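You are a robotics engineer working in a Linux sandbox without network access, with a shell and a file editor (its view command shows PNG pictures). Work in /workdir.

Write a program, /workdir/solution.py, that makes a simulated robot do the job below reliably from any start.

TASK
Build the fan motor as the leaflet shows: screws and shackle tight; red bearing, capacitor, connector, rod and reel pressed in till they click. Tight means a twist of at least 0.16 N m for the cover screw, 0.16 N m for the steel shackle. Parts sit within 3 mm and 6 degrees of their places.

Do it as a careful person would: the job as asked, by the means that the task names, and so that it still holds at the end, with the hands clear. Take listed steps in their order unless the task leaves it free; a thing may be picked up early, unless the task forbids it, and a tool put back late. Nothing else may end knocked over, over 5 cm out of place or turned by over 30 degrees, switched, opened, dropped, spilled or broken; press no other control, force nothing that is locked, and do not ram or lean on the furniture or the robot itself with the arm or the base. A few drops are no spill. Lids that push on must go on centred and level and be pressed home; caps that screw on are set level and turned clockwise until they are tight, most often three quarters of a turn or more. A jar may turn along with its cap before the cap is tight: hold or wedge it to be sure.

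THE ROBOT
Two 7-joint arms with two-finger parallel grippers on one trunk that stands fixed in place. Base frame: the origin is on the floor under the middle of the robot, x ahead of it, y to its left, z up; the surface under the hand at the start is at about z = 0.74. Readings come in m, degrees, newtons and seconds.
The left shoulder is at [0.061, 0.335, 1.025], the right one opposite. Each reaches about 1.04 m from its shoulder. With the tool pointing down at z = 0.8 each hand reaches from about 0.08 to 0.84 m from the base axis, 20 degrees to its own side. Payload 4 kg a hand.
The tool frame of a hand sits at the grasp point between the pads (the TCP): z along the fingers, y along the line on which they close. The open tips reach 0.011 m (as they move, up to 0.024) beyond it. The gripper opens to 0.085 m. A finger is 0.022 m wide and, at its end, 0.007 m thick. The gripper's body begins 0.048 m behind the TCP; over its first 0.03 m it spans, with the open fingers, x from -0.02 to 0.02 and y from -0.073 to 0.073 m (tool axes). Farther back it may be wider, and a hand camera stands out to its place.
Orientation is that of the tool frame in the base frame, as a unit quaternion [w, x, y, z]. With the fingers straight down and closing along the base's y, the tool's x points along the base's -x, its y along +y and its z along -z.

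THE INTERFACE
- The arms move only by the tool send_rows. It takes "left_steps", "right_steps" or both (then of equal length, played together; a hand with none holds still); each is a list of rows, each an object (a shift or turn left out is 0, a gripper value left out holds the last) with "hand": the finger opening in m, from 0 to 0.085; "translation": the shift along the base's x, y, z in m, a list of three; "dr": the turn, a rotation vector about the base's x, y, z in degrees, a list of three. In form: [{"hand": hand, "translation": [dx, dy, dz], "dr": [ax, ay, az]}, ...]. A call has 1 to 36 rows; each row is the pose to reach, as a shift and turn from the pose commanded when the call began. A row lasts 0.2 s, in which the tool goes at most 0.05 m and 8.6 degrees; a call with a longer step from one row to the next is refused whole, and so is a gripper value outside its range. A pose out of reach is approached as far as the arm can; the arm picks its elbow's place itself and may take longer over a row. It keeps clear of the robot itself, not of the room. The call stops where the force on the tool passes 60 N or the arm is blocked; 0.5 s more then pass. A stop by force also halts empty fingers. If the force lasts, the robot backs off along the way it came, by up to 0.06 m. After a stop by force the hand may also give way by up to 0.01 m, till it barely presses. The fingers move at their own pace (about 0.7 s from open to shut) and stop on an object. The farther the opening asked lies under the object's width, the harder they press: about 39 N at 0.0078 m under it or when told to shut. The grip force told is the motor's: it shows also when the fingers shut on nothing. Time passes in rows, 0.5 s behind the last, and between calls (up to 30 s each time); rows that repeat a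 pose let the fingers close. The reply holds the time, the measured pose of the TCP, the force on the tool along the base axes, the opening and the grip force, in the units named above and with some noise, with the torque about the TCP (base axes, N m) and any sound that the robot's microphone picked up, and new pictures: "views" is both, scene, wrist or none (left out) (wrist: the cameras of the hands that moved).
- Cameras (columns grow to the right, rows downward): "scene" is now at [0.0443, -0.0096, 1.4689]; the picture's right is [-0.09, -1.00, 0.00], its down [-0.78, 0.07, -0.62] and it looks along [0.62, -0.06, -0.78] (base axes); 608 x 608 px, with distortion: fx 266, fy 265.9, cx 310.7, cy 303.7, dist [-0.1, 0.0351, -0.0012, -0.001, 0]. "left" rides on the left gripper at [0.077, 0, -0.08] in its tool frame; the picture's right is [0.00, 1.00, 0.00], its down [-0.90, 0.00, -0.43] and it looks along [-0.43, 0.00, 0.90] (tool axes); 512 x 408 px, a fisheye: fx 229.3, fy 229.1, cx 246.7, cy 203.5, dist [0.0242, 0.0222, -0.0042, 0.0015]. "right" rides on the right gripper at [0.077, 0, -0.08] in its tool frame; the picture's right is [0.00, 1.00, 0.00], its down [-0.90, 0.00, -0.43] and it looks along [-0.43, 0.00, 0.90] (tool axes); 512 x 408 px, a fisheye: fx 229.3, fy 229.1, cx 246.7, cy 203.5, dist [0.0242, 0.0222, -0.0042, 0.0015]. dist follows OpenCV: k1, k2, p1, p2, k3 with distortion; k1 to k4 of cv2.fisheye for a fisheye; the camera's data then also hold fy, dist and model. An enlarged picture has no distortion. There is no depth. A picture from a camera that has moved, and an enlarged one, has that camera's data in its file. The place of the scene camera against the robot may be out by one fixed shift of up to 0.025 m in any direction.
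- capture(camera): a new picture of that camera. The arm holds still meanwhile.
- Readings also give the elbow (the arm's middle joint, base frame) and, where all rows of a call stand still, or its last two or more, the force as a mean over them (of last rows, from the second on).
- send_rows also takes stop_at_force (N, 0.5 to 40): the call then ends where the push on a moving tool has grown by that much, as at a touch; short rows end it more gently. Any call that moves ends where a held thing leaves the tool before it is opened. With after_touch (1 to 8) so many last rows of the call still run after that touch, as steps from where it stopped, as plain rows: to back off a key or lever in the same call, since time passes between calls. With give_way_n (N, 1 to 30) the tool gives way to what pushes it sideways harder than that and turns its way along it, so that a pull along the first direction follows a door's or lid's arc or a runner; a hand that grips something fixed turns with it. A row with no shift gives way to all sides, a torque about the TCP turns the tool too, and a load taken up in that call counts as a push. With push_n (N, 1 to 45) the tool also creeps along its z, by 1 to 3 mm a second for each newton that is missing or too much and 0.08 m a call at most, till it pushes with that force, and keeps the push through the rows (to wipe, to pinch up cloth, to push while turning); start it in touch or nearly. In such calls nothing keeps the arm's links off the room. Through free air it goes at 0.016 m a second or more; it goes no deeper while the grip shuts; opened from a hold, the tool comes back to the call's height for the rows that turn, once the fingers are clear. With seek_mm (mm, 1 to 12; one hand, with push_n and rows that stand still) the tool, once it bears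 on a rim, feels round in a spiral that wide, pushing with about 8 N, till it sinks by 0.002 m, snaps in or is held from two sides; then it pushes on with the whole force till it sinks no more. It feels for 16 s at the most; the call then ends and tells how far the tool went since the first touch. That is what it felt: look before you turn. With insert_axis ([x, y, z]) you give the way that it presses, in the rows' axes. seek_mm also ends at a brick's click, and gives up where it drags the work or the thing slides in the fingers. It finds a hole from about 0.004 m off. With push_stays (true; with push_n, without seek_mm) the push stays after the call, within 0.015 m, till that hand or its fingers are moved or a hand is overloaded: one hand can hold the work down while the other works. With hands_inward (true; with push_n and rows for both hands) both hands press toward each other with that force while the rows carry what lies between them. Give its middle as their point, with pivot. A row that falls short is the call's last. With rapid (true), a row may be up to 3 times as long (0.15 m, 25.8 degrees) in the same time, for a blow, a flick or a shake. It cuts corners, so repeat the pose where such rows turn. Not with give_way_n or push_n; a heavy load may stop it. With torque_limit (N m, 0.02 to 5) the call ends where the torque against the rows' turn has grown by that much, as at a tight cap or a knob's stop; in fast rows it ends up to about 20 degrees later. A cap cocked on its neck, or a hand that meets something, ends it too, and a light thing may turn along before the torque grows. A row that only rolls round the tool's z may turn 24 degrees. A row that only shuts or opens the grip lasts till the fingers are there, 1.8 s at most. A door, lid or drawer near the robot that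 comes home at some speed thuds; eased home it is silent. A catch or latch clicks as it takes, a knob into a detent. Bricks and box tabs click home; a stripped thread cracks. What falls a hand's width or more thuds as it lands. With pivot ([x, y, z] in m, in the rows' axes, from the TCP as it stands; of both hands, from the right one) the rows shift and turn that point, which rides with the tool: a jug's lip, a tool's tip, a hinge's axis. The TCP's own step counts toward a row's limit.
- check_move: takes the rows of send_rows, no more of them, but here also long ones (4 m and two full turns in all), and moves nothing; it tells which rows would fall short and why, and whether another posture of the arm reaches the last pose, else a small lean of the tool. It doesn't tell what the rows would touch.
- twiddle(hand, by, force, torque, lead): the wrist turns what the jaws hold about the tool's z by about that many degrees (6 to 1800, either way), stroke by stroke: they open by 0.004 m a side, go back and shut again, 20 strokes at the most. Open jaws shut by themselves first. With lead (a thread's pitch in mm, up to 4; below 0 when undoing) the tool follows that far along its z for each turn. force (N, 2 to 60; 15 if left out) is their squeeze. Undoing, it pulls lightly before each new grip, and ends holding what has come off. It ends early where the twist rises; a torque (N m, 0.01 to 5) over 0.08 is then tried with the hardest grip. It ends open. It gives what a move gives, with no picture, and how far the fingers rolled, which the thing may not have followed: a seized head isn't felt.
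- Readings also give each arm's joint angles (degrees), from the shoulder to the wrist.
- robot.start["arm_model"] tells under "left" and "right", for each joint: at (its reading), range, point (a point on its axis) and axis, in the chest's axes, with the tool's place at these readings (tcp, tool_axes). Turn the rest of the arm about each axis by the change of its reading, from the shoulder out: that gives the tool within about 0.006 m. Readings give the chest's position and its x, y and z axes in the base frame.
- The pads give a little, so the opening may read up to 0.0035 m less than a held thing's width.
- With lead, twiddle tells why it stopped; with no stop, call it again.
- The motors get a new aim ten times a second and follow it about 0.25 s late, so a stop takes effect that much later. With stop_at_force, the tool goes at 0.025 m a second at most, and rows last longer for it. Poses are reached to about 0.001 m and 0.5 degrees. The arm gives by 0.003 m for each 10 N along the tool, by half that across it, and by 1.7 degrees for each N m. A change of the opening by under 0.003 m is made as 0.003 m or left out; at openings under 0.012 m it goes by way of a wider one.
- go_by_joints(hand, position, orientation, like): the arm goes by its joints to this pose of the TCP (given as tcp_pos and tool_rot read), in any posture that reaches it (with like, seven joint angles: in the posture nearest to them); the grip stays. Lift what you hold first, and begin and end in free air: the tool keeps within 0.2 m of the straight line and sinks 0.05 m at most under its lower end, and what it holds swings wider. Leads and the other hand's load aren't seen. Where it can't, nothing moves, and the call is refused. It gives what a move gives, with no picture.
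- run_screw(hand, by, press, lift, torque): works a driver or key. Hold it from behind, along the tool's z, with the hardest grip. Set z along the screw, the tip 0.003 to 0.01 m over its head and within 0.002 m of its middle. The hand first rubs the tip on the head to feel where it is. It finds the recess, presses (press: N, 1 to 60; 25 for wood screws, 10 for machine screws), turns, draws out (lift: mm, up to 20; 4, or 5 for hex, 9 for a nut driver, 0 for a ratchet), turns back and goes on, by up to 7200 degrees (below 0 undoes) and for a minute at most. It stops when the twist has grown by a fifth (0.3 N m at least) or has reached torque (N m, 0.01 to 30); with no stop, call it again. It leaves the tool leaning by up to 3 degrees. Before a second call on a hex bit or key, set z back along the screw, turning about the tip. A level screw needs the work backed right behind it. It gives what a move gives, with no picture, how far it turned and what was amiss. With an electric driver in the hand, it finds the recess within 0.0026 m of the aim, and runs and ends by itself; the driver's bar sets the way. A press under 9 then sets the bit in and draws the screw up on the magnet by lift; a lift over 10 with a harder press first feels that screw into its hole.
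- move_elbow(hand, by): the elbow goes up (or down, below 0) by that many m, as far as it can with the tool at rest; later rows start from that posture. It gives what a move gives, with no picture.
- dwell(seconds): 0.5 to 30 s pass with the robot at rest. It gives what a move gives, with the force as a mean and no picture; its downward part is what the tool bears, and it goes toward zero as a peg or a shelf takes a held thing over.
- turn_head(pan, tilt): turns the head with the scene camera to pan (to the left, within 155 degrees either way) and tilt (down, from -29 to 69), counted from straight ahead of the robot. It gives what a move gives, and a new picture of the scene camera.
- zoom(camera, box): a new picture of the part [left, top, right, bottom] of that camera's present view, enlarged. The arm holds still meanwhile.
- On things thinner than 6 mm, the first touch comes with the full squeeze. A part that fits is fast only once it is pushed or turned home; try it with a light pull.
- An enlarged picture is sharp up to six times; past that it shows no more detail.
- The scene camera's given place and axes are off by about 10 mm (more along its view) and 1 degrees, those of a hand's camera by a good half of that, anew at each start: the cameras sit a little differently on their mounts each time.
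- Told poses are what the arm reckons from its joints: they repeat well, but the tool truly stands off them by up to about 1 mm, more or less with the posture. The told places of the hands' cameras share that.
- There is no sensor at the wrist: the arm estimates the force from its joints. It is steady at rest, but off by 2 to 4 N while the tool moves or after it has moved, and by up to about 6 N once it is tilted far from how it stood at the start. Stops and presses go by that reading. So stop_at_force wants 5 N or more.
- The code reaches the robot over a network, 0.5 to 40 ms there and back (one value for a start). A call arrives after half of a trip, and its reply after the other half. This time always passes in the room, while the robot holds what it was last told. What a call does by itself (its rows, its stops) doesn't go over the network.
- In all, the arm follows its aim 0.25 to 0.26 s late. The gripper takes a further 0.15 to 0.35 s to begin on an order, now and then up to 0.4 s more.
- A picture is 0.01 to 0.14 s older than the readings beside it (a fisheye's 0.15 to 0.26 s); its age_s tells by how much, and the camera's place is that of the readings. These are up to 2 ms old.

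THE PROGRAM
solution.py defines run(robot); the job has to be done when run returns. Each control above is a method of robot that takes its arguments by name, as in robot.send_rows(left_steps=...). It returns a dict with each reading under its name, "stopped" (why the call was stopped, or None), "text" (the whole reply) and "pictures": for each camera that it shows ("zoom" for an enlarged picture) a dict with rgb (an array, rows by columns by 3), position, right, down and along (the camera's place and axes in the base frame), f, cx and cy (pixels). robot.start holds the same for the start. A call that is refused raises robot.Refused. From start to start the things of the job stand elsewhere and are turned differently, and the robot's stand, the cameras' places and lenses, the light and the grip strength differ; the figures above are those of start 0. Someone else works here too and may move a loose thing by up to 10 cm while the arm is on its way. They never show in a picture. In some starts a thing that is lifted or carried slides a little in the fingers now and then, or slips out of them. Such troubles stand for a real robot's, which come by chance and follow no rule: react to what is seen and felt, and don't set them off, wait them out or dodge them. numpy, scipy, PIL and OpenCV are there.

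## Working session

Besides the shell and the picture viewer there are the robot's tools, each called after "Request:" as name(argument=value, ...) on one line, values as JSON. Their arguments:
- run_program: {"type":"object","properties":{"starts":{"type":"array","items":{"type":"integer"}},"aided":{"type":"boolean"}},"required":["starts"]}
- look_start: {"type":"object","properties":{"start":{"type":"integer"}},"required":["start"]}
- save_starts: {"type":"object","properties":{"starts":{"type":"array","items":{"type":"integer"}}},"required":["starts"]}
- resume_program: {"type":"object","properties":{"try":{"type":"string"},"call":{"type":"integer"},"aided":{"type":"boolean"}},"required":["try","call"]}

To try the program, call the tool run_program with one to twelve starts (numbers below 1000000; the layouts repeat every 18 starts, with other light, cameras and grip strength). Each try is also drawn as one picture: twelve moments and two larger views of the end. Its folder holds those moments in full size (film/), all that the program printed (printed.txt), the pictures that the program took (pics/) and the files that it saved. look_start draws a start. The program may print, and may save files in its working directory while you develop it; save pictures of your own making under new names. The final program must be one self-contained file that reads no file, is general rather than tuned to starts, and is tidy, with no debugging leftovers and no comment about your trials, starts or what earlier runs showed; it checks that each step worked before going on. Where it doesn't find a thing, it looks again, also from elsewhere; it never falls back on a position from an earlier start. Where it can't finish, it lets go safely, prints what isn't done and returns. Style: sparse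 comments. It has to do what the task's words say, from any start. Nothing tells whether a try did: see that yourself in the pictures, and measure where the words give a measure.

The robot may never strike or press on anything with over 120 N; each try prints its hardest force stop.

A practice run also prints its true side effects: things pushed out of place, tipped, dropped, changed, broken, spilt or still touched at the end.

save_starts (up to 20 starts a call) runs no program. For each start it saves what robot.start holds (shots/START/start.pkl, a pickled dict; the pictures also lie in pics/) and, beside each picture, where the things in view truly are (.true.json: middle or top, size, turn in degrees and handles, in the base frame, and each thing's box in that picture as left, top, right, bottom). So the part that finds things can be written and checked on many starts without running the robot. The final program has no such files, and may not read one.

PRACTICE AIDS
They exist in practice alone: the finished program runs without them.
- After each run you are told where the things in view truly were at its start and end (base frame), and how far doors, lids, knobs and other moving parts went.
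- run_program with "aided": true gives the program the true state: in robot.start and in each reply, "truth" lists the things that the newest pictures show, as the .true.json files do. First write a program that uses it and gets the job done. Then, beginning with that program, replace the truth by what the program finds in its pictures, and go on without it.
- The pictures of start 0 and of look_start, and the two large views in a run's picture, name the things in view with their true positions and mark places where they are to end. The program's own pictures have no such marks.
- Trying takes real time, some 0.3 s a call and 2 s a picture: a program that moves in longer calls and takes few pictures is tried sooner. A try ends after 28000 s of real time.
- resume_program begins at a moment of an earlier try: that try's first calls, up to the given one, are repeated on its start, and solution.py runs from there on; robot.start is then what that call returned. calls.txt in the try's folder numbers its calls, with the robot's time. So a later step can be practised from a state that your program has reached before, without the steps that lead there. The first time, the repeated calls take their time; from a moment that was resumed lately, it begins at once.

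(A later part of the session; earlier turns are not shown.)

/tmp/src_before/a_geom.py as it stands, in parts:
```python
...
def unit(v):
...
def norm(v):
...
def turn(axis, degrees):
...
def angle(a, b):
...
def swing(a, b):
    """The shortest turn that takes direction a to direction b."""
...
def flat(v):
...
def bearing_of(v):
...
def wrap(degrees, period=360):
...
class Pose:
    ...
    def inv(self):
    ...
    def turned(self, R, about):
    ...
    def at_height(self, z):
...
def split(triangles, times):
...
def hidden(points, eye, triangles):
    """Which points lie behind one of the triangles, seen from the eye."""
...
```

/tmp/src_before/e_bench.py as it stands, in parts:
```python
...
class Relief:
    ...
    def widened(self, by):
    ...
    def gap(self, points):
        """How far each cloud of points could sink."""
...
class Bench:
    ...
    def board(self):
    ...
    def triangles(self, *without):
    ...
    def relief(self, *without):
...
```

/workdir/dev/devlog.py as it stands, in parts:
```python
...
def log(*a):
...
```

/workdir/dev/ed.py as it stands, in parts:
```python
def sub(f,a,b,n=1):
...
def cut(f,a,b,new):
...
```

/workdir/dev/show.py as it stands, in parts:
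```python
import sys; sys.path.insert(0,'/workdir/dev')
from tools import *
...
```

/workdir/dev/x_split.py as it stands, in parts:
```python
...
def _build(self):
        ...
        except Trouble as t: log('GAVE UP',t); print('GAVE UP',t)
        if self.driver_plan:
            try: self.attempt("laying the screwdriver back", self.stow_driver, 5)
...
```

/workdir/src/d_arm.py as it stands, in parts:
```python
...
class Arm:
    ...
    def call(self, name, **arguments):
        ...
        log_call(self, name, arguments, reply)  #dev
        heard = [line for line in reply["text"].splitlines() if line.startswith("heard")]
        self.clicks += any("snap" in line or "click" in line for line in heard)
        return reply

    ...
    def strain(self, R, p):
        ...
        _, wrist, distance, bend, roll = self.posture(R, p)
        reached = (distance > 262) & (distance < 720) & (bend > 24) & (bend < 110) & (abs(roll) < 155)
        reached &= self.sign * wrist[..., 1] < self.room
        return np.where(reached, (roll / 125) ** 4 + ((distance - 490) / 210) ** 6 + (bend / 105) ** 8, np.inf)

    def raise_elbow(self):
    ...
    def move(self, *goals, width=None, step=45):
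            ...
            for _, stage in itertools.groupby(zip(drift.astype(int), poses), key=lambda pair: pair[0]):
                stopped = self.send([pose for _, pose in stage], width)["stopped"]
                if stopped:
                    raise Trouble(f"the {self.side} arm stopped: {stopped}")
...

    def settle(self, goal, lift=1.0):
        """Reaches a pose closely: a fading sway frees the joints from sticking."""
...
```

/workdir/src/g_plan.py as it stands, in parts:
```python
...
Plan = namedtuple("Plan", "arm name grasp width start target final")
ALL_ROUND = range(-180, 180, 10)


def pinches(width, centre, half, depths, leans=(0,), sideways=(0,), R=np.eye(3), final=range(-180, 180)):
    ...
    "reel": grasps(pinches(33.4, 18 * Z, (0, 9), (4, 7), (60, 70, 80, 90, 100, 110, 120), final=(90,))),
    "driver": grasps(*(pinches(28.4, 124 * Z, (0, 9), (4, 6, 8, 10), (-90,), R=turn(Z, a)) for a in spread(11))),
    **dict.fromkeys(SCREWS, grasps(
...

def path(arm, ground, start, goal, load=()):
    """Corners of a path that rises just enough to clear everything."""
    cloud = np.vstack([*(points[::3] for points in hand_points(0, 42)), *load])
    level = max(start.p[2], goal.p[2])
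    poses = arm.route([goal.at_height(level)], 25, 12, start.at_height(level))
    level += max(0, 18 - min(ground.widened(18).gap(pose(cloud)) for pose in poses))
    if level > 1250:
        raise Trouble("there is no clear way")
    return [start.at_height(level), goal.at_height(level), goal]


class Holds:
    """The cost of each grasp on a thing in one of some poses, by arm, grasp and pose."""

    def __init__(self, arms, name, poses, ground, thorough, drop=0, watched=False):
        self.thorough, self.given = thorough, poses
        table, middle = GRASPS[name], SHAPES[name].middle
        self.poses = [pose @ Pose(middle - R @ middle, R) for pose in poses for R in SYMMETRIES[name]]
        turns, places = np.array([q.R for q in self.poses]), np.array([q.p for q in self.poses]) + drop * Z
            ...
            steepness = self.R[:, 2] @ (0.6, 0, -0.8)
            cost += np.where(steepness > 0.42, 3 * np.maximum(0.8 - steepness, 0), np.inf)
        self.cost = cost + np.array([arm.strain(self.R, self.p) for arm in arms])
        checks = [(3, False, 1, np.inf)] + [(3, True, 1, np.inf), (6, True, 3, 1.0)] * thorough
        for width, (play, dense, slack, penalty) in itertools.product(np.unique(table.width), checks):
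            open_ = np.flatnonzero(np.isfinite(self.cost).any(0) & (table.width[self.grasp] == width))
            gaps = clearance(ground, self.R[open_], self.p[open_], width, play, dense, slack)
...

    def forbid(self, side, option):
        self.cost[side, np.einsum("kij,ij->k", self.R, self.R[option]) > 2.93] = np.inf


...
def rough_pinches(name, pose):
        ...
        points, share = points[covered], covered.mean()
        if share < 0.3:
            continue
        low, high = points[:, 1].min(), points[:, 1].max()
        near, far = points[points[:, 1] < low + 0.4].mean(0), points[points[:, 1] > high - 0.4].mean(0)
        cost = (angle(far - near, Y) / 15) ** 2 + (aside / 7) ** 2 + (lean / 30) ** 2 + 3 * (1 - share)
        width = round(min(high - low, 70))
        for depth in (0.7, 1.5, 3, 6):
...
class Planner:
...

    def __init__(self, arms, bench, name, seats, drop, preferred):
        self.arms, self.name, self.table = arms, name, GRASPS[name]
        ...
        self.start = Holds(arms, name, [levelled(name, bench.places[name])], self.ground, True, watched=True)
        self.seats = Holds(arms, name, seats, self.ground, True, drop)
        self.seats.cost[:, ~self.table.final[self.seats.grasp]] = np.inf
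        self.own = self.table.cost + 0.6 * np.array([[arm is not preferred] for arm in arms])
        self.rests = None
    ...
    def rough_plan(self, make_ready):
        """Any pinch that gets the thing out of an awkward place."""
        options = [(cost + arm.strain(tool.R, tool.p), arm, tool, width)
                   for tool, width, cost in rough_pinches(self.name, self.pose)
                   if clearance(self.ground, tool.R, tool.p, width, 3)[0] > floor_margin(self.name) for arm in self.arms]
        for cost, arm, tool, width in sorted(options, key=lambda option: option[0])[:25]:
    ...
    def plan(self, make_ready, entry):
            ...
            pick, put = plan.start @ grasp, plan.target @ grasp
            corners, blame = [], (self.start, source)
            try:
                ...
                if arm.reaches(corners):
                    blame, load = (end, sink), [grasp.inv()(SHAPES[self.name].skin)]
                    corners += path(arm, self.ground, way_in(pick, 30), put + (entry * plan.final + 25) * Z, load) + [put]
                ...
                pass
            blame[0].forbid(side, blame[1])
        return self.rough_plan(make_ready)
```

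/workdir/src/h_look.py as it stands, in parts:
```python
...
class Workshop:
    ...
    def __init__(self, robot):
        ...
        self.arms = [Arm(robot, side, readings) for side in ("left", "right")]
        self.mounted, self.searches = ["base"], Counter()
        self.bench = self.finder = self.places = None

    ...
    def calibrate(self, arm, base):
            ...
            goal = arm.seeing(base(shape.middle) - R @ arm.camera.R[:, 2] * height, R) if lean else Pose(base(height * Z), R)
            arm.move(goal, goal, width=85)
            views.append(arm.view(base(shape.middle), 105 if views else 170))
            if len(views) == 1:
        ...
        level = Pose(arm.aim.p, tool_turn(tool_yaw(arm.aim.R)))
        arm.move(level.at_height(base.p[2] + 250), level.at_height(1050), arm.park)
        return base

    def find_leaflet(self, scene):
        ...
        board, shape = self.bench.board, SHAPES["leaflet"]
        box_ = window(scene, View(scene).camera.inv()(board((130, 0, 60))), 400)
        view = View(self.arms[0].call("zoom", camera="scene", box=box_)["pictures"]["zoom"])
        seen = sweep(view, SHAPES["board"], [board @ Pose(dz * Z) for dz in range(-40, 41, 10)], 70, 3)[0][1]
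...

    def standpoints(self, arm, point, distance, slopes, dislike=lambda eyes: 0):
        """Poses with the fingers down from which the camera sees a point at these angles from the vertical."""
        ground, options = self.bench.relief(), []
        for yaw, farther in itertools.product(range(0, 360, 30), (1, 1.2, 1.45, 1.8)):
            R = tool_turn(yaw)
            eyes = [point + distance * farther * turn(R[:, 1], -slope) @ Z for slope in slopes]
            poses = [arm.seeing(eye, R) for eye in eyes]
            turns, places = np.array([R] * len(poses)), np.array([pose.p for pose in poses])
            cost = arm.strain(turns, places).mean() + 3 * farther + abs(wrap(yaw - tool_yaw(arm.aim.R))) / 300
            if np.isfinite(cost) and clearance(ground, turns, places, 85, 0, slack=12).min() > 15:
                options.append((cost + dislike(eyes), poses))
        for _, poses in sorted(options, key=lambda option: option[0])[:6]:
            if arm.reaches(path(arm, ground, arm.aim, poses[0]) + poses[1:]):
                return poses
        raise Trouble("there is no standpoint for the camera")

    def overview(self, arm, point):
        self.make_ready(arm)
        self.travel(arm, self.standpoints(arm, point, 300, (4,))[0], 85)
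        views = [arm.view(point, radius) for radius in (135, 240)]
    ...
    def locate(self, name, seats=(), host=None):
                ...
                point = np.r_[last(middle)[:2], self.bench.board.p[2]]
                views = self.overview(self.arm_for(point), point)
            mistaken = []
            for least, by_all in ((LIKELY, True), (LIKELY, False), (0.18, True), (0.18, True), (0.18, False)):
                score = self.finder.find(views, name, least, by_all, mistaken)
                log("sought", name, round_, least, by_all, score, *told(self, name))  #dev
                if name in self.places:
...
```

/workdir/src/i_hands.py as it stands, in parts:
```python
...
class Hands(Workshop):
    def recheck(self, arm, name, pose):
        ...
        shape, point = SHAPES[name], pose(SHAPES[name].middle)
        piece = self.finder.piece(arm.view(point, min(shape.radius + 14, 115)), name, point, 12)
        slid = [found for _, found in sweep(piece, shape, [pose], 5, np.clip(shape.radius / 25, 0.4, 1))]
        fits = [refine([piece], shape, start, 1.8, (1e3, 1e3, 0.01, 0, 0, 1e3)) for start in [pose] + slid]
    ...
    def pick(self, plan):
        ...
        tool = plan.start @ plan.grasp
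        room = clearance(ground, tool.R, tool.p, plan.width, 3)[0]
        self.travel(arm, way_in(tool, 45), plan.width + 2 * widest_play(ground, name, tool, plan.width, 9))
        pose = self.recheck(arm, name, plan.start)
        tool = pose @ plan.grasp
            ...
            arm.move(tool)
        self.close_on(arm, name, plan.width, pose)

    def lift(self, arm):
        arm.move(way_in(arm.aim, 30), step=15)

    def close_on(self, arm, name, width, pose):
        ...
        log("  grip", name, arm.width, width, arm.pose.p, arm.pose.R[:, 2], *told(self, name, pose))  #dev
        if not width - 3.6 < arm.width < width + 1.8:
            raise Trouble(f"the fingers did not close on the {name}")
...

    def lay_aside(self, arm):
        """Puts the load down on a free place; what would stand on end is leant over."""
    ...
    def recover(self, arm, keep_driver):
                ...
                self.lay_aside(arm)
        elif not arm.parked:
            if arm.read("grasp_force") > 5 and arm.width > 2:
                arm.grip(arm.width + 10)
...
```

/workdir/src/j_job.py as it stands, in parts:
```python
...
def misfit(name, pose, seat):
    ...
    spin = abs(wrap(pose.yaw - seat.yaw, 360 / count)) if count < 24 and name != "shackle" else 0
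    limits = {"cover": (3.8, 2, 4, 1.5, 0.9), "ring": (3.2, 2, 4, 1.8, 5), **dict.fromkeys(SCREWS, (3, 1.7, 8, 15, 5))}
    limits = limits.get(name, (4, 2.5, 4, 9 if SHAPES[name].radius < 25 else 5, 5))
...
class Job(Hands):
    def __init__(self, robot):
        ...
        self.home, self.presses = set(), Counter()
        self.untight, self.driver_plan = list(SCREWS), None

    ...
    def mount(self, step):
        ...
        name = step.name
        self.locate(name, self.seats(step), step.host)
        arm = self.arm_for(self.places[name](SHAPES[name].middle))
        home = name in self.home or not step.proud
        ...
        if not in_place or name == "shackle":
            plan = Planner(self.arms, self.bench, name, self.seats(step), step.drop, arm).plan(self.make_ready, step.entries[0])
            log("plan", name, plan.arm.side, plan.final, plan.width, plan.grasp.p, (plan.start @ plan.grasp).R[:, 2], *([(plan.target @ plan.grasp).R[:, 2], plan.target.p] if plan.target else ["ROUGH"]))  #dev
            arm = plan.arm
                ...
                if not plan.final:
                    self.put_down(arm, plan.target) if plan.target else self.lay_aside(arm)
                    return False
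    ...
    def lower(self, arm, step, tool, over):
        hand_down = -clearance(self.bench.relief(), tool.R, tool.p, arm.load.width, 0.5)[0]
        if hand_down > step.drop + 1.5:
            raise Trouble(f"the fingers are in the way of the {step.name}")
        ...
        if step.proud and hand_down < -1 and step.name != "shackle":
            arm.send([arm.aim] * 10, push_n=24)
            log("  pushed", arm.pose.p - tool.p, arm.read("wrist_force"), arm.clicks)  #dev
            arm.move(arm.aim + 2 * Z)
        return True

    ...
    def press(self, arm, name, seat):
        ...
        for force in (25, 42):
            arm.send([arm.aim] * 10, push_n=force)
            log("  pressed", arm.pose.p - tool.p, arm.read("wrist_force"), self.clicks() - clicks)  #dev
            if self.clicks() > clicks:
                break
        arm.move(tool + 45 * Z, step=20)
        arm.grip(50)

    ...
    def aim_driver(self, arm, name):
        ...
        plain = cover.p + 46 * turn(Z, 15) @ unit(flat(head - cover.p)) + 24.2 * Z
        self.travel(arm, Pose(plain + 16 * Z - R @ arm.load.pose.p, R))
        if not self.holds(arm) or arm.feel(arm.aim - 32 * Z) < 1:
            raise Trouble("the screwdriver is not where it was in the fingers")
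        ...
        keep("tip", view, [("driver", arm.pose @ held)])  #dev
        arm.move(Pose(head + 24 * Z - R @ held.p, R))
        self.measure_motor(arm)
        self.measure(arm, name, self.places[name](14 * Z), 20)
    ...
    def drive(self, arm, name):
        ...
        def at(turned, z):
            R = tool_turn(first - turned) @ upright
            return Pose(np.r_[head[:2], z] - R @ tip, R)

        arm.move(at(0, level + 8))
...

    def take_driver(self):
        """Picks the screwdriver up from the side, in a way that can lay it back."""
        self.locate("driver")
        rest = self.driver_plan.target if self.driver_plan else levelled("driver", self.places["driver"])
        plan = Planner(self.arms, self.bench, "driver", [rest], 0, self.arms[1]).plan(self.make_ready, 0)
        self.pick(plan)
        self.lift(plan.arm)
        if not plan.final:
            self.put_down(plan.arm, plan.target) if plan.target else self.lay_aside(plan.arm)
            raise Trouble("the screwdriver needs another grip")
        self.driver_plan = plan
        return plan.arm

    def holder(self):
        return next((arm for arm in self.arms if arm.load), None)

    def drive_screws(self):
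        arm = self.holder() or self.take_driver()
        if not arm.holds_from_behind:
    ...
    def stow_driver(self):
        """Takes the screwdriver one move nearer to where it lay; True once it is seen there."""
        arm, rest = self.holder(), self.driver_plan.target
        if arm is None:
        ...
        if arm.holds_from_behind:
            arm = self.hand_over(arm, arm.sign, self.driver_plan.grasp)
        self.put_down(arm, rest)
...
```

```bash
cd /workdir; for s in 40 42 45 46 49; do tail -3 runs/033_start$s/trace.txt | head -1 | cut -c1-120; done; grep -E " l " runs/033_start42/trace.txt | tail -22 | head -3 | cut -c1-120
cat > /tmp/e1.py <<'EOF'
import sys; sys.path.insert(0,'/workdir/dev')
from ed import *
# arm
sub('d_arm','''        heard = [line for line in reply["text"].splitlines() if line.startswith("heard")]
        self.clicks += any("snap" in line or "click" in line for line in heard)
''','''        heard = " ".join(line for line in reply["text"].splitlines() if line.startswith("heard"))
        self.clicks += heard.count("snap") + heard.count("click") - heard.count("pop")
''')
sub('d_arm','''(bend > 24) & (bend < 110) & (abs(roll) < 155)
        reached &= self.sign * wrist[..., 1] < self.room
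        return np.where(reached, (roll / 125) ** 4 + ((distance - 490) / 210) ** 6 + (bend / 105) ** 8, np.inf)
''','''(bend > 10) & (bend < 110) & (abs(roll) < 155)
        reached &= (-250 < self.sign * wrist[..., 1]) & (self.sign * wrist[..., 1] < self.room)
        strain = (roll / 125) ** 4 + ((distance - 490) / 210) ** 6 + (bend / 105) ** 8 + (np.maximum(30 - bend, 0) / 7) ** 2
        return np.where(reached, strain, np.inf)

    def eased(self, pose, pivot):
        """The pose, leant about a point if the arm is too short for it."""
        _, wrist, distance, *_ = self.posture(pose.R, pose.p)
        nearer = wrist + 1.08 * max(distance - 720, 0) * unit(flat(self.shoulder - wrist))
        return pose.turned(swing(wrist - pivot, nearer - pivot), pivot)
''')
sub('d_arm','''                stopped = self.send([pose for _, pose in stage], width)["stopped"]
''','''                first, *rest = (pose for _, pose in stage)
                stopped = self.send(self.route([first], 49, 8.4) + rest, width)["stopped"]
''')
sub('d_arm','''    def settle(self, goal''','''    def push(self, force):
        """Pushes straight down from a touch. The arm gives outward under a load, which the rows make up for."""
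        way = GIVE * Z + 0.13 * unit(flat(self.aim.p - self.shoulder))
        for _ in range(3):
            missing, clicks = force - self.read("wrist_force")[2], self.clicks
            if missing > 2:
                self.send([self.aim - share * missing * way for share in (0.3, 0.6, 0.8, 1, 1, 1)])
            if self.clicks != clicks:
                break

    def settle(self, goal''')
# paths and plans
cut('g_plan','def path(','class Holds:','''def path(arm, ground, start, goal, load=()):
    """Corners of a path that arches just enough to clear everything."""
    cloud = np.vstack([*(points[::3] for points in hand_points(0, 42)), *load])
    poses = [start] + arm.route([goal], 25, 12, start)
    clear = np.array([pose.p[2] + 18 - ground.widened(18).gap(pose(cloud)) for pose in poses])
    if clear.max() > 1250:
        raise Trouble("there is no clear way")
    arch = [min(920, *(end.p[2] + norm(flat(pose.p - end.p)) for end in (start, goal))) for pose in poses]
    heights = np.max([ndimage.maximum_filter1d(clear, 3), arch, [pose.p[2] for pose in poses]], 0)
    corners = [0]
    while corners[-1] < len(poses) - 1:
        rises = heights[corners[-1] + 1:] + 0.5 - heights[corners[-1]]
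        run = np.arange(1, len(rises) + 1)
        corners.append(corners[-1] + run[(rises + 2) / run >= (rises / run).max()][-1])
    return [poses[i].at_height(heights[i]) for i in corners] + [goal]


''')
sub('g_plan','''thorough, drop=0, watched=False):''','''thorough, drop=0, rise=0, watched=False):''')
sub('g_plan','''            cost += np.where(steepness > 0.42, 3 * np.maximum(0.8 - steepness, 0), np.inf)
        self.cost = cost + np.array([arm.strain(self.R, self.p) for arm in arms])
''','''            cost += np.where(steepness > 0.42, 3 * np.maximum(0.8 - steepness, 0), np.inf)
            point, eyes = poses[0](middle), self.p + self.R @ arms[0].camera.p
            cost += 8 * (ground.gap(point + np.linspace(0.05, 0.7, 30)[:, None] * (eyes - point)[:, None]) < -1)
        self.cost = cost + np.array([np.maximum(arm.strain(self.R, self.p), arm.strain(self.R, self.p + rise * Z)) for arm in arms])
''')
sub('g_plan','''    def forbid(self, side, option):
        self.cost[side, np.einsum("kij,ij->k", self.R, self.R[option]) > 2.93] = np.inf
''','''    def avoid(self, side, R, penalty=np.inf):
        self.cost[side, np.einsum("kij,ij->k", self.R, R) > 2.93] += penalty
''')
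sub('g_plan','''            blame[0].forbid(side, blame[1])
''','''            blame[0].avoid(side, blame[1])
''')
sub('g_plan','corners, blame = [], (self.start, source)','corners, blame = [], (self.start, pick.R)')
sub('g_plan','blame, load = (end, sink), [','blame, load = (end, put.R), [')
sub('g_plan','''seats, drop, preferred):''','''seats, drop, preferred, failed):''')
sub('g_plan','''        self.seats = Holds(arms, name, seats, self.ground, True, drop)
''','''        for R in failed:
            self.start.avoid(slice(None), R, 2)
        seated = seats[0](SHAPES[name].skin)
        rise = self.ground.widened(6).at(np.vstack([seated, seated.mean(0)])).max() + 18 - seated[:, 2].min()
        self.seats = Holds(arms, name, seats, self.ground, True, drop, rise - drop)
''')
sub('g_plan','''        options = [(cost + arm.strain(tool.R, tool.p), arm, tool, width)
                   for tool, width, cost in rough_pinches(self.name, self.pose)
''','''        options = [(cost + arm.strain(tool.R, tool.p), arm, tool, width)
                   for tool, width, cost in rough_pinches(self.name, self.pose)
''')
sub('g_plan','''        if share < 0.3:
            continue
        low, high''','''        if share < 0.3 or np.ptp(points[:, 1]) > 60:
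            continue
        low, high''')
sub('g_plan','width = round(min(high - low, 70))','width = round(high - low)')
# looking
cut('h_look','    def standpoints(','    def overview(','''    def standpoints(self, arm, point, distance, slopes, dislike=lambda eyes: 0):
        """Poses from which the camera sees a point at these angles to the fingers, which lean only if they must."""
        ground, sideways = self.bench.relief(), unit(np.cross(Z, point - arm.shoulder))
        for lean in (0, 15, 30, 45):
            options = []
            for yaw, farther in itertools.product(range(0, 360, 30), (1, 1.2, 1.45, 1.8)):
                R = turn(sideways, -lean) @ tool_turn(yaw)
                eyes = [point - distance * farther * turn(R[:, 1], -slope) @ R[:, 2] for slope in slopes]
                poses = [arm.seeing(eye, R) for eye in eyes]
                turns, places = np.array([R] * len(poses)), np.array([pose.p for pose in poses])
                cost = arm.strain(turns, places).mean() + 3 * farther + abs(wrap(yaw - tool_yaw(arm.aim.R))) / 300
                if np.isfinite(cost) and clearance(ground, turns, places, 85, 0, slack=12).min() > 15:
                    options.append((cost + dislike(eyes) + (angle(eyes[-1] - point, Z) / 50) ** 4, poses))
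            for _, poses in sorted(options, key=lambda option: option[0])[:4]:
                if arm.reaches(path(arm, ground, arm.aim, poses[0]) + poses[1:]):
                    return poses
        raise Trouble("there is no standpoint for the camera")

''')
sub('h_look','''        arm.move(level.at_height(base.p[2] + 250), level.at_height(1050), arm.park)
''','''        arm.move(level.at_height(base.p[2] + 220), arm.park)
''')
sub('h_look','''            arm.move(goal, goal, width=85)
''','''            goal = arm.eased(goal, base.p)
            arm.move(goal, goal, width=85)
''')
sub('h_look','''                views = self.overview(self.arm_for(point), point)
''','''                try:
                    views = self.overview(self.arm_for(point), point)
                except Trouble:
                    continue
''')
sub('h_look','box_ = window','region = window'); sub('h_look','box=box_','box=region')
sub('h_look','''        self.mounted, self.searches = ["base"], Counter()
''','''        self.mounted, self.searches, self.failed = ["base"], Counter(), defaultdict(list)
''')
# hands
sub('i_hands','''        piece = self.finder.piece(arm.view(point, min(shape.radius + 14, 115)), name, point, 12)
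''','''        if hidden(pose(shape.skin[::6]), arm.pose(arm.camera.p), np.concatenate(self.bench.triangles(name))).mean() > 0.85:
            return pose
        piece = self.finder.piece(arm.view(point, min(shape.radius + 14, 115)), name, point, 12)
''')
sub('i_hands','''        room = clearance(ground, tool.R, tool.p, plan.width, 3)[0]
''','''        room = clearance(ground, tool.R, tool.p, plan.width, 3)[0]
        self.failed[name].append(tool.R)
''')
sub('i_hands','''        self.close_on(arm, name, plan.width, pose)

''','''        self.close_on(arm, name, plan.width, pose)
        self.failed[name].pop()

''')
sub('i_hands','width + 1.8:','width + (4 if name == "ring" else 1.8):')
sub('i_hands','''        elif not arm.parked:
''','''        elif not arm.parked and arm.aim.p[2] < 1080:
''')
sub('i_hands','''    def lay_aside(self, arm):''','''    def relay(self, plan):
        """Puts the load where the next grasp gets at it."""
        if plan.target:
            self.put_down(plan.arm, plan.target)
        else:
            self.lay_aside(plan.arm)

    def lay_aside(self, arm):''')
# job
sub('j_job','"ring": (3.2, 2, 4, 1.8, 5)','"ring": (3.2, 2.2, 4, 3.5, 5)')
sub('j_job','self.put_down(arm, plan.target) if plan.target else self.lay_aside(arm)','self.relay(plan)')
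sub('j_job','''        self.locate(name, self.seats(step), step.host)
''','''        if len(self.failed[name]) % 4 == 3:
            self.places.pop(name, None)
        self.locate(name, self.seats(step), step.host)
''')
sub('j_job','''            plan = Planner(self.arms, self.bench, name, self.seats(step), step.drop, arm).plan(self.make_ready, step.entries[0])
''','''            planner = Planner(self.arms, self.bench, name, self.seats(step), step.drop, arm, self.failed[name])
            plan = planner.plan(self.make_ready, step.entries[0])
''')
sub('j_job','''            arm.send([arm.aim] * 10, push_n=24)
            log("  pushed", arm.pose.p - tool.p, arm.read("wrist_force"), arm.clicks)  #dev
            arm.move(arm.aim + 2 * Z)
''','''            touching = arm.aim
            arm.push(24)
            log("  pushed", arm.pose.p - tool.p, arm.read("wrist_force"), arm.clicks)  #dev
            arm.move(touching.at_height(arm.pose.p[2] - 1), step=3)
''')
sub('j_job','''            arm.send([arm.aim] * 10, push_n=force)
''','''            arm.push(force)
''')
sub('j_job','''        arm.move(tool + 45 * Z, step=20)
''','''        arm.move(tool, tool + 45 * Z, step=20)
''')
sub('j_job','''        self.travel(arm, Pose(plain + 16 * Z - R @ arm.load.pose.p, R))
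''','''        self.travel(arm, arm.eased(Pose(plain + 16 * Z - R @ arm.load.pose.p, R), plain + 16 * Z))
''')
sub('j_job','''        arm.move(Pose(head + 24 * Z - R @ held.p, R))
''','''        arm.move(arm.eased(Pose(head + 24 * Z - R @ held.p, R), head + 24 * Z))
''')
sub('j_job','''            R = tool_turn(first - turned) @ upright
            return Pose(np.r_[head[:2], z] - R @ tip, R)
''','''            R, point = tool_turn(first - turned) @ upright, np.r_[head[:2], z]
            return arm.eased(Pose(point - R @ tip, R), point)
''')
cut('j_job','    def take_driver(','    def holder(','''    def take_driver(self):
        """Picks the screwdriver up from the side, with the hand that is not to turn the screws."""
        self.locate("driver")
        rest = self.driver_plan.target if self.driver_plan else levelled("driver", self.places["driver"])
        hovering = np.array([self.places["cover"](ear.p) + 200 * Z for ear in EARS])
        left, right = (arm.posture(DOWN, hovering).distance.max() for arm in self.arms)
        arms = [self.arms[int(left < max(right, 715))]] * 2 if len(self.failed["driver"]) < 3 else self.arms
        plan = Planner(arms, self.bench, "driver", [rest], 0, arms[1], self.failed["driver"]).plan(self.make_ready, 0)
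        log("plan driver", plan.arm.side, plan.final, left, right, (plan.start @ plan.grasp).R[:, 2])  #dev
        self.pick(plan)
        self.lift(plan.arm)
        if not plan.final:
            self.relay(plan)
            raise Trouble("the screwdriver needs another grip")
        self.driver_plan = plan
        return plan.arm

''')
sub('g_plan','(4, 6, 8, 10), (-90,), R','(4, 6, 8, 10), (-90, -80, -70), R')
EOF
python3 /tmp/e1.py; head -20 src/a_geom.py; grep -n "def hidden" -A14 src/*.py | cut -c1-170
```

```text
973 send_ l [ 425.7 -162.7  964.7] [  0.  -0. -10.] [ 266.  109. 1318.] [ 48.  46. -14.  53.  10.  81. -69.] [-1.  -0.4 
885 send_ l [ 525.3 -164.   968.3] [  0.  -0. -10.] [ 345.   90. 1220.] [  41.   63.  -38.   21.   34.  100. -124.] [1.5
882 send_ l [570.5  87.  971.4] [ -1.  -1. -10.] [ 311.  234. 1349.] [ 22.  40.  -1.  63.  -5.  79. -64.] [1.5 0.6 2.6] 
817 send_ r [526.5 -11.8 965.4] [ -0.   0. -10.] [ 270. -179. 1356.] [37. 38.  7. 67. -6. 75. 77.] [ 1.7 -0.6 -0.5] 29.7
803 send_ r [477.3 -12.2 971.9] [ -0.   0. -10.] [ 231. -182. 1380.] [42. 32.  9. 76. -6. 72. 51.] [0.6 2.3 1.4] 29.6
866 send_ l [ 525.6 -164.5  971.7] [  0.  -0. -10.] [ 326.   72. 1225.] [  45.   62.  -12.   18.   11.  100. -137.] [ 0.
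867 send_ l [ 525.6 -164.9  971.2] [  0.   0. -10.] [ 343.   82. 1213.] [ 42.  64. -35.  17.  32. 102. 131.] [ 0.8 -2.2 
868 send_ l [ 525.9 -165.2  977.1] [  0.   0. -10.] [ 329.   70. 1218.] [  45.   63.  -15.   15.   14.  102. -137.] [ 0.
"""Builds the fan motor. Lengths are in millimetres and angles in degrees, except in calls to the robot."""
import contextlib
import copy
import functools
import itertools
from collections import Counter, namedtuple

import cv2
import numpy as np
from scipy.spatial import Delaunay
from scipy.spatial.transform import Rotation

X, Y, Z = np.eye(3)


def unit(v):
    v = np.asarray(v, float)
    return v / np.maximum(np.linalg.norm(v, axis=-1, keepdims=True), 1e-9)


src/a_geom.py:169:def hidden(points, eye, triangles):
src/a_geom.py-170-    """Which points lie behind one of the triangles, seen from the eye."""
src/a_geom.py-171-    t = (triangles - eye).astype(np.float32)
src/a_geom.py-172-    n = normals_of(t)
src/a_geom.py-173-    facing = np.einsum("ij,ij->i", n, t[:, 0]) < -1e-6
src/a_geom.py-174-    t, n = t[facing], unit(n[facing]).astype(np.float32)
src/a_geom.py-175-    rays = (points - eye).astype(np.float32)
src/a_geom.py-176-    behind = rays @ n.T < np.einsum("ij,ij->i", n, t[:, 0]) - 0.12
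src/a_geom.py-177-    for k in range(3):
src/a_geom.py-178-        behind &= rays @ np.cross(t[:, k], t[:, k - 1]).T >= 0
src/a_geom.py-179-    return behind.any(1)
src/a_geom.py-180-
src/a_geom.py-181-
src/a_geom.py-182-def paint(triangles, size):
src/a_geom.py-183-    """For each pixel, the number of the last flat triangle that covers it, or -1."""
```

```bash
cd /workdir; cat > /tmp/e2.py <<'EOF'
import sys; sys.path.insert(0,'/workdir/dev')
from ed import *
sub('a_geom','from collections import Counter, namedtuple','from collections import Counter, defaultdict, namedtuple')
sub('a_geom','from scipy.spatial import Delaunay','from scipy import ndimage\nfrom scipy.spatial import Delaunay')
sub('i_hands','self.failed[name].pop()','self.failed[name].clear()')
sub('g_plan','seats, drop, preferred, failed):','seats, drop, handicaps, failed):')
sub('g_plan','0.6 * np.array([[arm is not preferred] for arm in arms])','np.array(handicaps)[:, None]')
sub('j_job','''            planner = Planner(self.arms, self.bench, name, self.seats(step), step.drop, arm, self.failed[name])
''','''            handicaps = [0.6 * (other is not arm) for other in self.arms]
            planner = Planner(self.arms, self.bench, name, self.seats(step), step.drop, handicaps, self.failed[name])
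''')
cut('j_job','    def take_driver(','    def holder(','''    def take_driver(self):
        """Picks the screwdriver up from the side, with a hand whose fellow reaches all the screws."""
        self.locate("driver")
        rest = self.driver_rest or levelled("driver", self.places["driver"])
        hovering = np.array([self.places["cover"](ear.p) + 200 * Z for ear in EARS])
        handicaps = [30 * (self.other(arm).posture(DOWN, hovering).distance.max() > 745) for arm in self.arms]
        plan = Planner(self.arms, self.bench, "driver", [rest], 0, handicaps, self.failed["driver"]).plan(self.make_ready, 0)
        log("plan driver", plan.arm.side, plan.final, handicaps, (plan.start @ plan.grasp).R[:, 2])  #dev
        self.pick(plan)
        self.driver_rest, self.driver_grasp = rest, plan.grasp
        self.lift(plan.arm)
        if not plan.final:
            self.relay(plan)
            raise Trouble("the screwdriver needs another grip")
        return plan.arm

''')
sub('j_job','self.untight, self.driver_plan = list(SCREWS), None','self.untight, self.driver_rest, self.driver_grasp = list(SCREWS), None, None')
sub('j_job','self.holder(), self.driver_plan.target','self.holder(), self.driver_rest')
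sub('j_job','self.driver_plan.grasp','self.driver_grasp')
sub('j_job','if self.driver_plan:','if self.driver_rest:')
EOF
python3 /tmp/e2.py; sed -i 's/self.driver_plan/self.driver_rest/' dev/x_split.py; python3 dev/build.py dev; python3 dev/lint.py | grep -v "unused local"; cat dev/resume.py; sed -n 1,8p dev/show.py; cat /tmp/p4.py | head -30; ls shots | tr '\n' ' '
```

```text
2410 lines
unused globals ['_START', 'by']
unused methods []
unknown self attrs set()
def _unplain(x):
    if isinstance(x,(tuple,list)) and len(x)==3 and isinstance(x[0],str) and x[0]=='P': return Pose(x[1],x[2])
    if isinstance(x,dict): return {k:_unplain(v) for k,v in x.items()}
    if isinstance(x,list): return [_unplain(v) for v in x]
    return x
def restore(job,d,robot=None):
    d=_unplain(d); readings=dict(d['readings']); job.arms=[]
    for a in d['arms']:
        arm=Arm.__new__(Arm); vars(arm).update(a,robot=robot,readings=readings); arm.load=arm.load and Load(*arm.load); job.arms.append(arm)
    vars(job).update(d['job']); job.bench=Bench(d['places']['board']); job.bench.places.update(d['places']); job.bench.backdrop=d['floor']
    job.views=[]; job.finder,job.places=Finder(job.bench),job.bench.places
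    return d
if '_SAVED' in globals():
    import base64,zlib
    _mount=Job.mount; Job.mount=lambda self,step: step.name in self.mounted or _mount(self,step)
    _tighten=Job.tighten_screws; Job.tighten_screws=lambda self: not self.untight or _tighten(self)
    def _init(self,robot): self._robot=robot
    def _begin(self):
        robot=vars(self).pop('_robot'); _STATE.update(restore(self,pickle.loads(zlib.decompress(base64.b64decode(_SAVED))),robot)['state'])
    Job.__init__=_init; Job.begin=_begin
import sys; sys.path.insert(0,'/workdir/dev')
from tools import *
def unplain(x):
    if isinstance(x,(tuple,list)) and len(x)==3 and isinstance(x[0],str) and x[0]=='P': return Pose(x[1],x[2])
    if isinstance(x,dict): return {k:unplain(v) for k,v in x.items()}
    if isinstance(x,list): return [unplain(v) for v in x]
    return x
def folder(run): return sorted(glob.glob(f'/workdir/runs/*{run}' if 'start' in run else f'/workdir/runs/{run}*'))[-1]
import sys; sys.path.insert(0,'/workdir/dev')
from show import *
Arm.reaches=lambda self,goals: True
for run,c,name in [('032_start3',947,'screw 2'),('032_start4',576,'screw 2'),('032_start14',409,'screw 2'),('032_start8',234,'spacer'),('032_start8',933,'screw 3')]:
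    c=min(int(f[-8:-4]) for f in glob.glob(folder(run)+'/s[0-9]*.pkl') if int(f[-8:-4])>=c)
    job=job_at(run,c); st=STEPS[name]; q=job.places[name]
    print(run,c,q.p-job.bench.board.p,q.R[:,2],'board',job.bench.board.p)
    t=time.time(); P=Planner(job.arms,job.bench,name,job.seats(st),st.drop,job.arms[1])
    try: p=P.plan(lambda a:0,7); tool=p.start@p.grasp; print('  ',p.arm.side,p.width,p.final,p.target and p.target.p,tool.p,tool.R[:,2],tool.R[:,1],time.time()-t)
    except Trouble as t: print(t)
0 1 10 11 12 13 14 15 16 17 2 3 4 5 6 7 8 9 
```

```bash
cd /workdir; python3 - <<'EOF'
import re
s=open('dev/resume.py').read()
s=s.replace("    _tighten=Job.tighten_screws; Job.tighten_screws=lambda self: not self.untight or _tighten(self)\n","    _tighten=Job.drive_screws; Job.drive_screws=lambda self: not self.untight or _tighten(self)\n")
s=s.replace("    vars(job).update(d['job']);","    job.failed=defaultdict(list); job.driver_rest=job.driver_grasp=None; vars(job).update(d['job']); job.failed=defaultdict(list,job.failed);")
open('dev/resume.py','w').write(s)
EOF
cat > dev/ghost.py <<'EOF'
import sys; sys.path.insert(0,'/workdir/dev')
from show import *
import show
OUT=[]
def bad(arm,poses):
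    for q in poses:
        _,w,d,b,r=arm.posture(q.R,q.p)
        if d>734 or d<235 or b>116 or abs(r)>174 and 0: return '%s d%.0f b%.0f at %s'%(arm.side[0],d,b,q.p.round())
def reaches(self,goals):
    rows=self.route(goals,400,50)
    return len(rows)<=36 and not bad(self,rows)
def move(self,*goals,width=None,step=45):
    poses=self.route(goals,step); b=bad(self,poses)
    if b: OUT.append('SHORT '+b)
    lo=min(self.posture(q.R,q.p).bend for q in poses)
    if lo<8: OUT.append('bend %.0f'%lo)
    self.aim=goals[-1]
Arm.reaches=reaches; Arm.move=move; Arm.unflip=lambda s:0
Arm.pose=property(lambda s:s.aim); Arm.roll=property(lambda s:s.posture(s.aim.R,s.aim.p).roll)
def first_job(layout):
    for f in sorted(glob.glob('/workdir/runs/*_start*'),reverse=True):
        if int(f.rsplit('start',1)[1])%18==layout and glob.glob(f+'/s0*.pkl'):
            c=sorted(glob.glob(f+'/s0*.pkl'))[0]; job=job_at(f.split('/')[-1],int(c[-8:-4]))
            if len(job.mounted)==1: return job,f.split('/')[-1]
    return None,None
def look(job,name):
    shape,pose=SHAPES[name],job.places[name]; point=pose(shape.middle); first=job.arm_for(point)
    for arm in (first,job.other(first)):
        try:
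            job.make_ready(arm); P=job.standpoints(arm,point,max(175,130+shape.radius),(5,35))
            for q in P: job.travel(arm,q)
            a=angle(P[0].R[:,2],-Z)
            if a>1: OUT.append('lean%.0f'%a)
            return
        except Trouble as t: pass
    OUT.append('NOLOOK')
def carry(job,p,entry):
    arm,name=p.arm,p.name; tool=p.start@p.grasp
    job.travel(arm,way_in(tool,45)); arm.move(tool); arm.load=Load(name,p.width,p.grasp.inv(),None); del job.places[name]; job.lift(arm)
    if p.target is None: OUT.append('ROUGH'); job.places[name]=job.bench.relief().rest(SHAPES[name],p.start.R,free_places(job.bench.relief(),job.bench.board,20,1)[0]); arm.load=None; return
    put=p.target@p.grasp; sh=SHAPES[name]; over=25
    if p.final and name!='driver':
        aside=-0.9*sh.high[1]*(sh.radius>55 and name!='rod')*flat(put.R[:,0]); g=job.bench.relief()
        over=18+max(entry,*(-g.widened(6).gap(p.target(sh.skin)+s) for s in (aside,0))); job.travel(arm,put+aside+over*Z); arm.move(put+over*Z)
    else: job.travel(arm,put+over*Z)
    arm.move(put); arm.load=None; job.places[name]=p.target; arm.move(way_in(put,45))
    OUT.append(arm.side[0]+('' if p.final else '~'))
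def drive(job):
    look(job,'driver'); job.locate=lambda *a:0
    def pick(p):
        tool=p.start@p.grasp; job.travel(p.arm,way_in(tool,45)); p.arm.move(tool); p.arm.load=Load('driver',p.width,p.grasp.inv(),None); del job.places['driver']; OUT.append('%s lean%.0f'%(p.arm.side[0],angle(tool.R[:,2],-Z)))
    job.pick=pick; giver=job.take_driver()
    def over(giver,toward,grasp=None):
        taker,axis=job.other(giver),unit((0,toward,1)); R=tool_turn(90*toward,axis*(1,1,-1))@GRASPS['driver'].R[0].T
        planned=Pose(job.bench.board((-40,-170*toward,230))-124*axis,R); grasp=grasp or Pose(180*Z,R.T@tool_turn(180,-axis))
        job.travel(giver,planned@giver.load.pose.inv()); tool=planned@grasp
        for back in (130,0): taker.move(tool-back*tool.R[:,2])
        taker.load,giver.load=Load('driver',29,grasp.inv(),None),None
        giver.move(giver.aim-110*giver.aim.R[:,2]); giver.move(Pose(giver.aim.p,tool_turn(tool_yaw(giver.aim.R)))+60*giver.sign*Y,giver.park)
        return taker
    arm=over(giver,-giver.sign)
    for name in SCREWS:
        head=job.places[name](16*Z); cover=job.places['cover']; R=tool_turn(bearing_of(head-arm.shoulder)+180); plain=cover.p+46*turn(Z,15)@unit(flat(head-cover.p))+24.2*Z
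        job.travel(arm,arm.eased(Pose(plain+16*Z-R@arm.load.pose.p,R),plain+16*Z)); arm.move(arm.eased(Pose(head+24*Z-R@arm.load.pose.p,R),head+24*Z)); OUT.append('e%.1f'%angle(arm.aim.R[:,2],-Z))
    arm=over(arm,arm.sign,job.driver_grasp); put=job.driver_rest@job.driver_grasp; job.travel(arm,put+25*Z); arm.move(put); arm.load=None; job.places['driver']=job.driver_rest; arm.move(way_in(put,45))
for layout in map(int,sys.argv[1:]):
    job,run=first_job(layout)
    if not job: print(layout,'no run'); continue
    line=[]
    for arm in job.arms: arm.aim=arm.park
    for step in LOWER_STEPS+['drive']+UPPER_STEPS:
        OUT.clear(); name=step if step=='drive' else step.name
        try:
            if step=='drive': drive(job)
            else:
                if name not in job.places: OUT.append('unfound'); job.places[name]=Pose(free_places(job.bench.relief(),job.bench.board,20,1)[0])
                for k in range(6):
                    look(job,name); arm=job.arm_for(job.places[name](SHAPES[name].middle))
                    p=Planner(job.arms,job.bench,name,job.seats(step),step.drop,[.6*(a is not arm) for a in job.arms],[]).plan(job.make_ready,step.entries[0]); carry(job,p,step.entries[0])
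                    if p.final: break
                if name=='shackle':
                    h=job.other(p.arm); h.settle=h.grip=lambda *a:0; job.sight=lambda *a:0; g=Job.hold_rod.__globals__; r=g['refine']; g['refine']=lambda v,s,pose,*a:pose; l=g['log']; g['log']=lambda *a:0
                    job.hold_rod(h); g['refine']=r; h.aim=h.park
                look(job,name); job.mounted.append(name)
        except Trouble as t:
            OUT.append('TROUBLE '+str(t))
            for a in job.arms: a.load=None
            if step!='drive': job.places[name]=job.seats(step)[0]; job.mounted.append(name)
        line.append(name[:3]+name[-1]*(name in SCREWS)+':'+' '.join(OUT))
    print(layout,run[:3],'|'.join(line),flush=True)
EOF
export OMP_NUM_THREADS=1; (python3 dev/ghost.py 8 1 15 4 6 5 9 11 13 2>&1 | grep -v "^plan driver" > /tmp/g1.txt &  python3 dev/ghost.py 0 2 3 7 10 12 14 16 17 2>&1 | grep -v "^plan driver" > /tmp/g2.txt; wait); cat /tmp/g1.txt /tmp/g2.txt | cut -c1-520
```

```text
Traceback (most recent call last):
  File "/workdir/dev/ghost.py", line 74, in <module>
    if step=='drive': drive(job)
                      ~~~~~^^^^^
  File "/workdir/dev/ghost.py", line 52, in drive
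    job.pick=pick; giver=job.take_driver()
                         ~~~~~~~~~~~~~~~^^
  File "/workdir/src/j_job.py", line 390, in take_driver
    log("plan driver", plan.arm.side, plan.final, handicaps, (plan.start @ plan.grasp).R[:, 2])  #dev
    ^^^
NameError: name 'log' is not defined
Traceback (most recent call last):
  File "/workdir/dev/ghost.py", line 74, in <module>
    if step=='drive': drive(job)
                      ~~~~~^^^^^
  File "/workdir/dev/ghost.py", line 52, in drive
    job.pick=pick; giver=job.take_driver()
                         ~~~~~~~~~~~~~~~^^
  File "/workdir/src/j_job.py", line 390, in take_driver
    log("plan driver", plan.arm.side, plan.final, handicaps, (plan.start @ plan.grasp).R[:, 2])  #dev
    ^^^
NameError: name 'log' is not defined
```

```bash
cd /workdir; sed -i 's/^OUT=\[\]/OUT=[]; Job.hold_rod.__globals__["log"]=lambda *a:0/' dev/ghost.py; cat > /tmp/gh.sh <<'EOF'
cd /workdir; export OMP_NUM_THREADS=1; (python3 dev/ghost.py $1 > /tmp/g1.txt 2>&1 &  python3 dev/ghost.py $2 > /tmp/g2.txt 2>&1; wait); cat /tmp/g1.txt /tmp/g2.txt | sed -E 's/\|[a-z]{3}[123]?:[lr]\|/|/g; s/\|[a-z]{3}[123]?:[lr]\|/|/g; s/e0.0 ?//g; s/\[ +/[/g' | tr -s ' ' | cut -c1-520
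EOF
time bash /tmp/gh.sh "8 1 15 4 6 5 9 11 13" "0 2 3 7 10 12 14 16 17"
```

```text
8 033 red:l|blu:lean15 r|scr3:r|dri:l lean17 e1.9 |con:r~ r~ r|cap:lean15 ROUGH r~ r~ r|rod:lean15 r|can:l~ r|sha:r~ r~ r|ree:ROUGH ROUGH ROUGH ROUGH ROUGH ROUGH
1 033 red:l|blu:r|scr2:r~ r|scr3:r~ l|dri:l lean7 |con:r~ r~ r~ r~ r~ r~|cap:l~ r~ r|ree:ROUGH ROUGH ROUGH ROUGH ROUGH ROUGH
15 no run
4 033 red:l|blu:r|scr1:l~ r|scr2:l~ r|scr3:unfound r|dri:l lean17 |con:l~ bend 5 r~ r|cap:r~ l~ l|ree:ROUGH ROUGH ROUGH ROUGH ROUGH ROUGH
6 033 red:l|blu:r|scr3:unfound r|dri:l lean17 |cap:l~ l~ l|sha:r~ r|ree:r
5 033 red:l|spa:lean15 TROUBLE the fingers cannot get at the spacer|scr2:r~ l|scr3:l~ r|dri:l lean7 |cap:l~ r~ r|sha:r~ l~ l|ree:r
9 033 red:l|blu:r|scr3:unfound r|dri:l lean17 e0.7|con:r~ l~ l|cap:lean15 ROUGH r~ l~ l|sha:r~ r|ree:r
11 033 red:l|blu:r|scr3:r~ r|dri:l lean17 |con:l~ r~ r|cap:l~ l|ree:r
13 033 red:l|spa:l~ l|scr2:r|scr3:r~ r|dri:l lean7 |cap:l~ r~ r|sha:l~ l|ree:r
0 032 red:l|blu:r|scr1:r~ l|scr2:r~ l|scr3:r~ r|dri:l lean17 |con:l~ l~ l|cap:r~ l~ l|sha:r~ l~ l|ree:ROUGH ROUGH ROUGH ROUGH ROUGH ROUGH
2 032 red:l|blu:l|scr1:unfound r|scr2:unfound r|scr3:unfound r|dri:l lean7 |con:r~ r~ r|cap:lean15 l|ree:r
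3 033 red:l|blu:r|scr2:r~ r|scr3:r~ l|dri:l lean17 |con:r~ r|cap:r~ l~ l|ree:r
7 032 red:l|blu:r|scr3:unfound r|dri:l lean7 |con:l~ r~ r~ r~ r~ r~|cap:r~ r~ r|ree:r
10 033 red:l|blu:l|scr3:l~ l|dri:l lean7 |con:r~ r|cap:r~ l~ l|rod:lean15 r|ree:r
12 033 red:l|spa:l~ l|scr1:ROUGH ROUGH ROUGH ROUGH ROUGH ROUGH|scr2:r~ r|scr3:r~ l|dri:l lean7 e0.3 |cap:r~ r~ r~ r~ r~ r~|ree:r
14 032 red:l|blu:r|scr2:ROUGH ROUGH ROUGH ROUGH ROUGH ROUGH|scr3:ROUGH ROUGH ROUGH ROUGH ROUGH ROUGH|dri:l lean7 |con:lean15 l~ r~ r|cap:r~ l~ l|sha:r~ r|ree:r
16 no run
17 no run
real	3m44.146s
user	7m1.179s
sys	0m8.113s
```

```bash
cd /workdir; cat > /tmp/e3.py <<'EOF'
import sys; sys.path.insert(0,'/workdir/dev')
from ed import *
sub('g_plan','''ALL_ROUND = range(-180, 180, 10)
''','''ALL_ROUND = range(-180, 180, 10)
FLANKED = {"reel": "shackle"}  # the fingers pass closer by this host than a relief can tell
''')
sub('g_plan','''        self.seats = Holds(arms, name, seats, self.ground, True, drop, rise - drop)
''','''        self.seats = Holds(arms, name, seats, bench.relief(name, FLANKED.get(name)), True, drop, rise - drop)
''')
sub('j_job','''        hand_down = -clearance(self.bench.relief(), tool.R, tool.p, arm.load.width, 0.5)[0]
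''','''        hand_down = -clearance(self.bench.relief(FLANKED.get(step.name)), tool.R, tool.p, arm.load.width, 0.5)[0]
''')
EOF
python3 /tmp/e3.py; cat > /tmp/d1.py <<'EOF'
import sys; sys.argv=sys.argv[:1]
exec(open('/workdir/dev/ghost.py').read())
def prep(layout,name):
    job,_=first_job(layout)
    for a in job.arms: a.aim=a.park
    for s in LOWER_STEPS+UPPER_STEPS:
        if s.name==name: return job,s
        job.places[s.name]=job.seats(s)[0]; job.mounted.append(s.name)
def rr(self,goals):
    r=reaches(self,goals)
    if not r: print('    no:',len(self.route(goals,400,50)),bad(self,self.route(goals,400,50)))
    return r
Arm.reaches=rr
for layout,name in [(5,'spacer'),(1,'connector'),(12,'capacitor'),(12,'screw 1'),(14,'screw 2')]:
    job,s=prep(layout,name); print(layout,name,job.places[name].p,job.places[name].R[:,2],'leaflet',job.places['leaflet'].p,job.places['leaflet'].yaw)
    for k in range(3):
        P=Planner(job.arms,job.bench,name,job.seats(s),s.drop,[0,0],[]); print('  start',np.isfinite(P.start.cost).sum(1),P.start.cost.min(1),'seats',np.isfinite(P.seats.cost).sum(1),P.seats.cost.min(1),'direct',(P.start.best()+P.own+P.seats.best()).min(1))
        try: p=P.plan(job.make_ready,s.entries[0])
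        except Trouble as t: print(t); break
        print('  ',p.arm.side,p.final,p.target and (p.target.p,p.target.R[:,2]))
        if p.final or not p.target: break
        job.places[name]=p.target
EOF
OMP_NUM_THREADS=1 python3 /tmp/d1.py 2>&1 | cut -c1-170 | head -60
```

```text
5 spacer [ 705.51 -124.08  740.18] [-0. -0.  1.] leaflet [744.8   18.44 740.06] -1.3008745979578709
  start [0 0] [inf inf] seats [926 926] [0.01 0.02] direct [inf inf]
the fingers cannot get at the spacer
1 connector [431.26 -16.43 759.28] [ 0.99  0.12 -0.  ] leaflet [648.08  79.95 740.51] 7.5737661607920685
  start [92 92] [1.06 0.04] seats [16 16] [0.05 0.03] direct [inf inf]
   right False (array([ 421.  , -146.82,  759.28]), array([ 0., -1.,  0.]))
  start [213 228] [0.03 0.  ] seats [16 16] [0.05 0.03] direct [inf inf]
   left False (array([507.41, 179.95, 759.28]), array([ 0.5 , -0.87,  0.  ]))
  start [221 215] [0.01 0.39] seats [16 16] [0.05 0.03] direct [inf inf]
   right False (array([422.  , -46.  , 752.78]), array([0., 0., 1.]))
12 capacitor [ 441.32 -137.59  761.33] [ 1.   -0.09 -0.  ] leaflet [618.06  36.35 740.66] 2.6805838161430637
  start [127 138] [0.32 0.05] seats [36 36] [0.02 0.02] direct [inf inf]
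   left False (array([ 421.47, -247.68,  761.33]), array([ 0.5 , -0.87,  0.  ]))
  start [ 62 328] [0.14 0.03] seats [36 36] [0.02 0.02] direct [inf inf]
   left False (array([ 424.47, -137.68,  761.33]), array([ 0.5 , -0.87,  0.  ]))
  start [140 290] [0.02 0.21] seats [36 36] [0.02 0.02] direct [inf inf]
   right False (array([ 431.  , -149.  ,  752.83]), array([0., 0., 1.]))
12 screw 1 [ 382.73 -389.14  756.93] [-0.  0. -1.] leaflet [618.06  36.35 740.66] 2.6805838161430637
  start [ 0 24] [ inf 3.37] seats [595 604] [0.06 0.07] direct [inf inf]
   right False None
14 screw 2 [ 542.86 -392.97  756.97] [ 0.  0. -1.] leaflet [754.32  -4.8  740.95] 3.82144896194249
  start [ 0 68] [ inf 0.08] seats [332 348] [0.11 0.23] direct [inf inf]
   right False None
```

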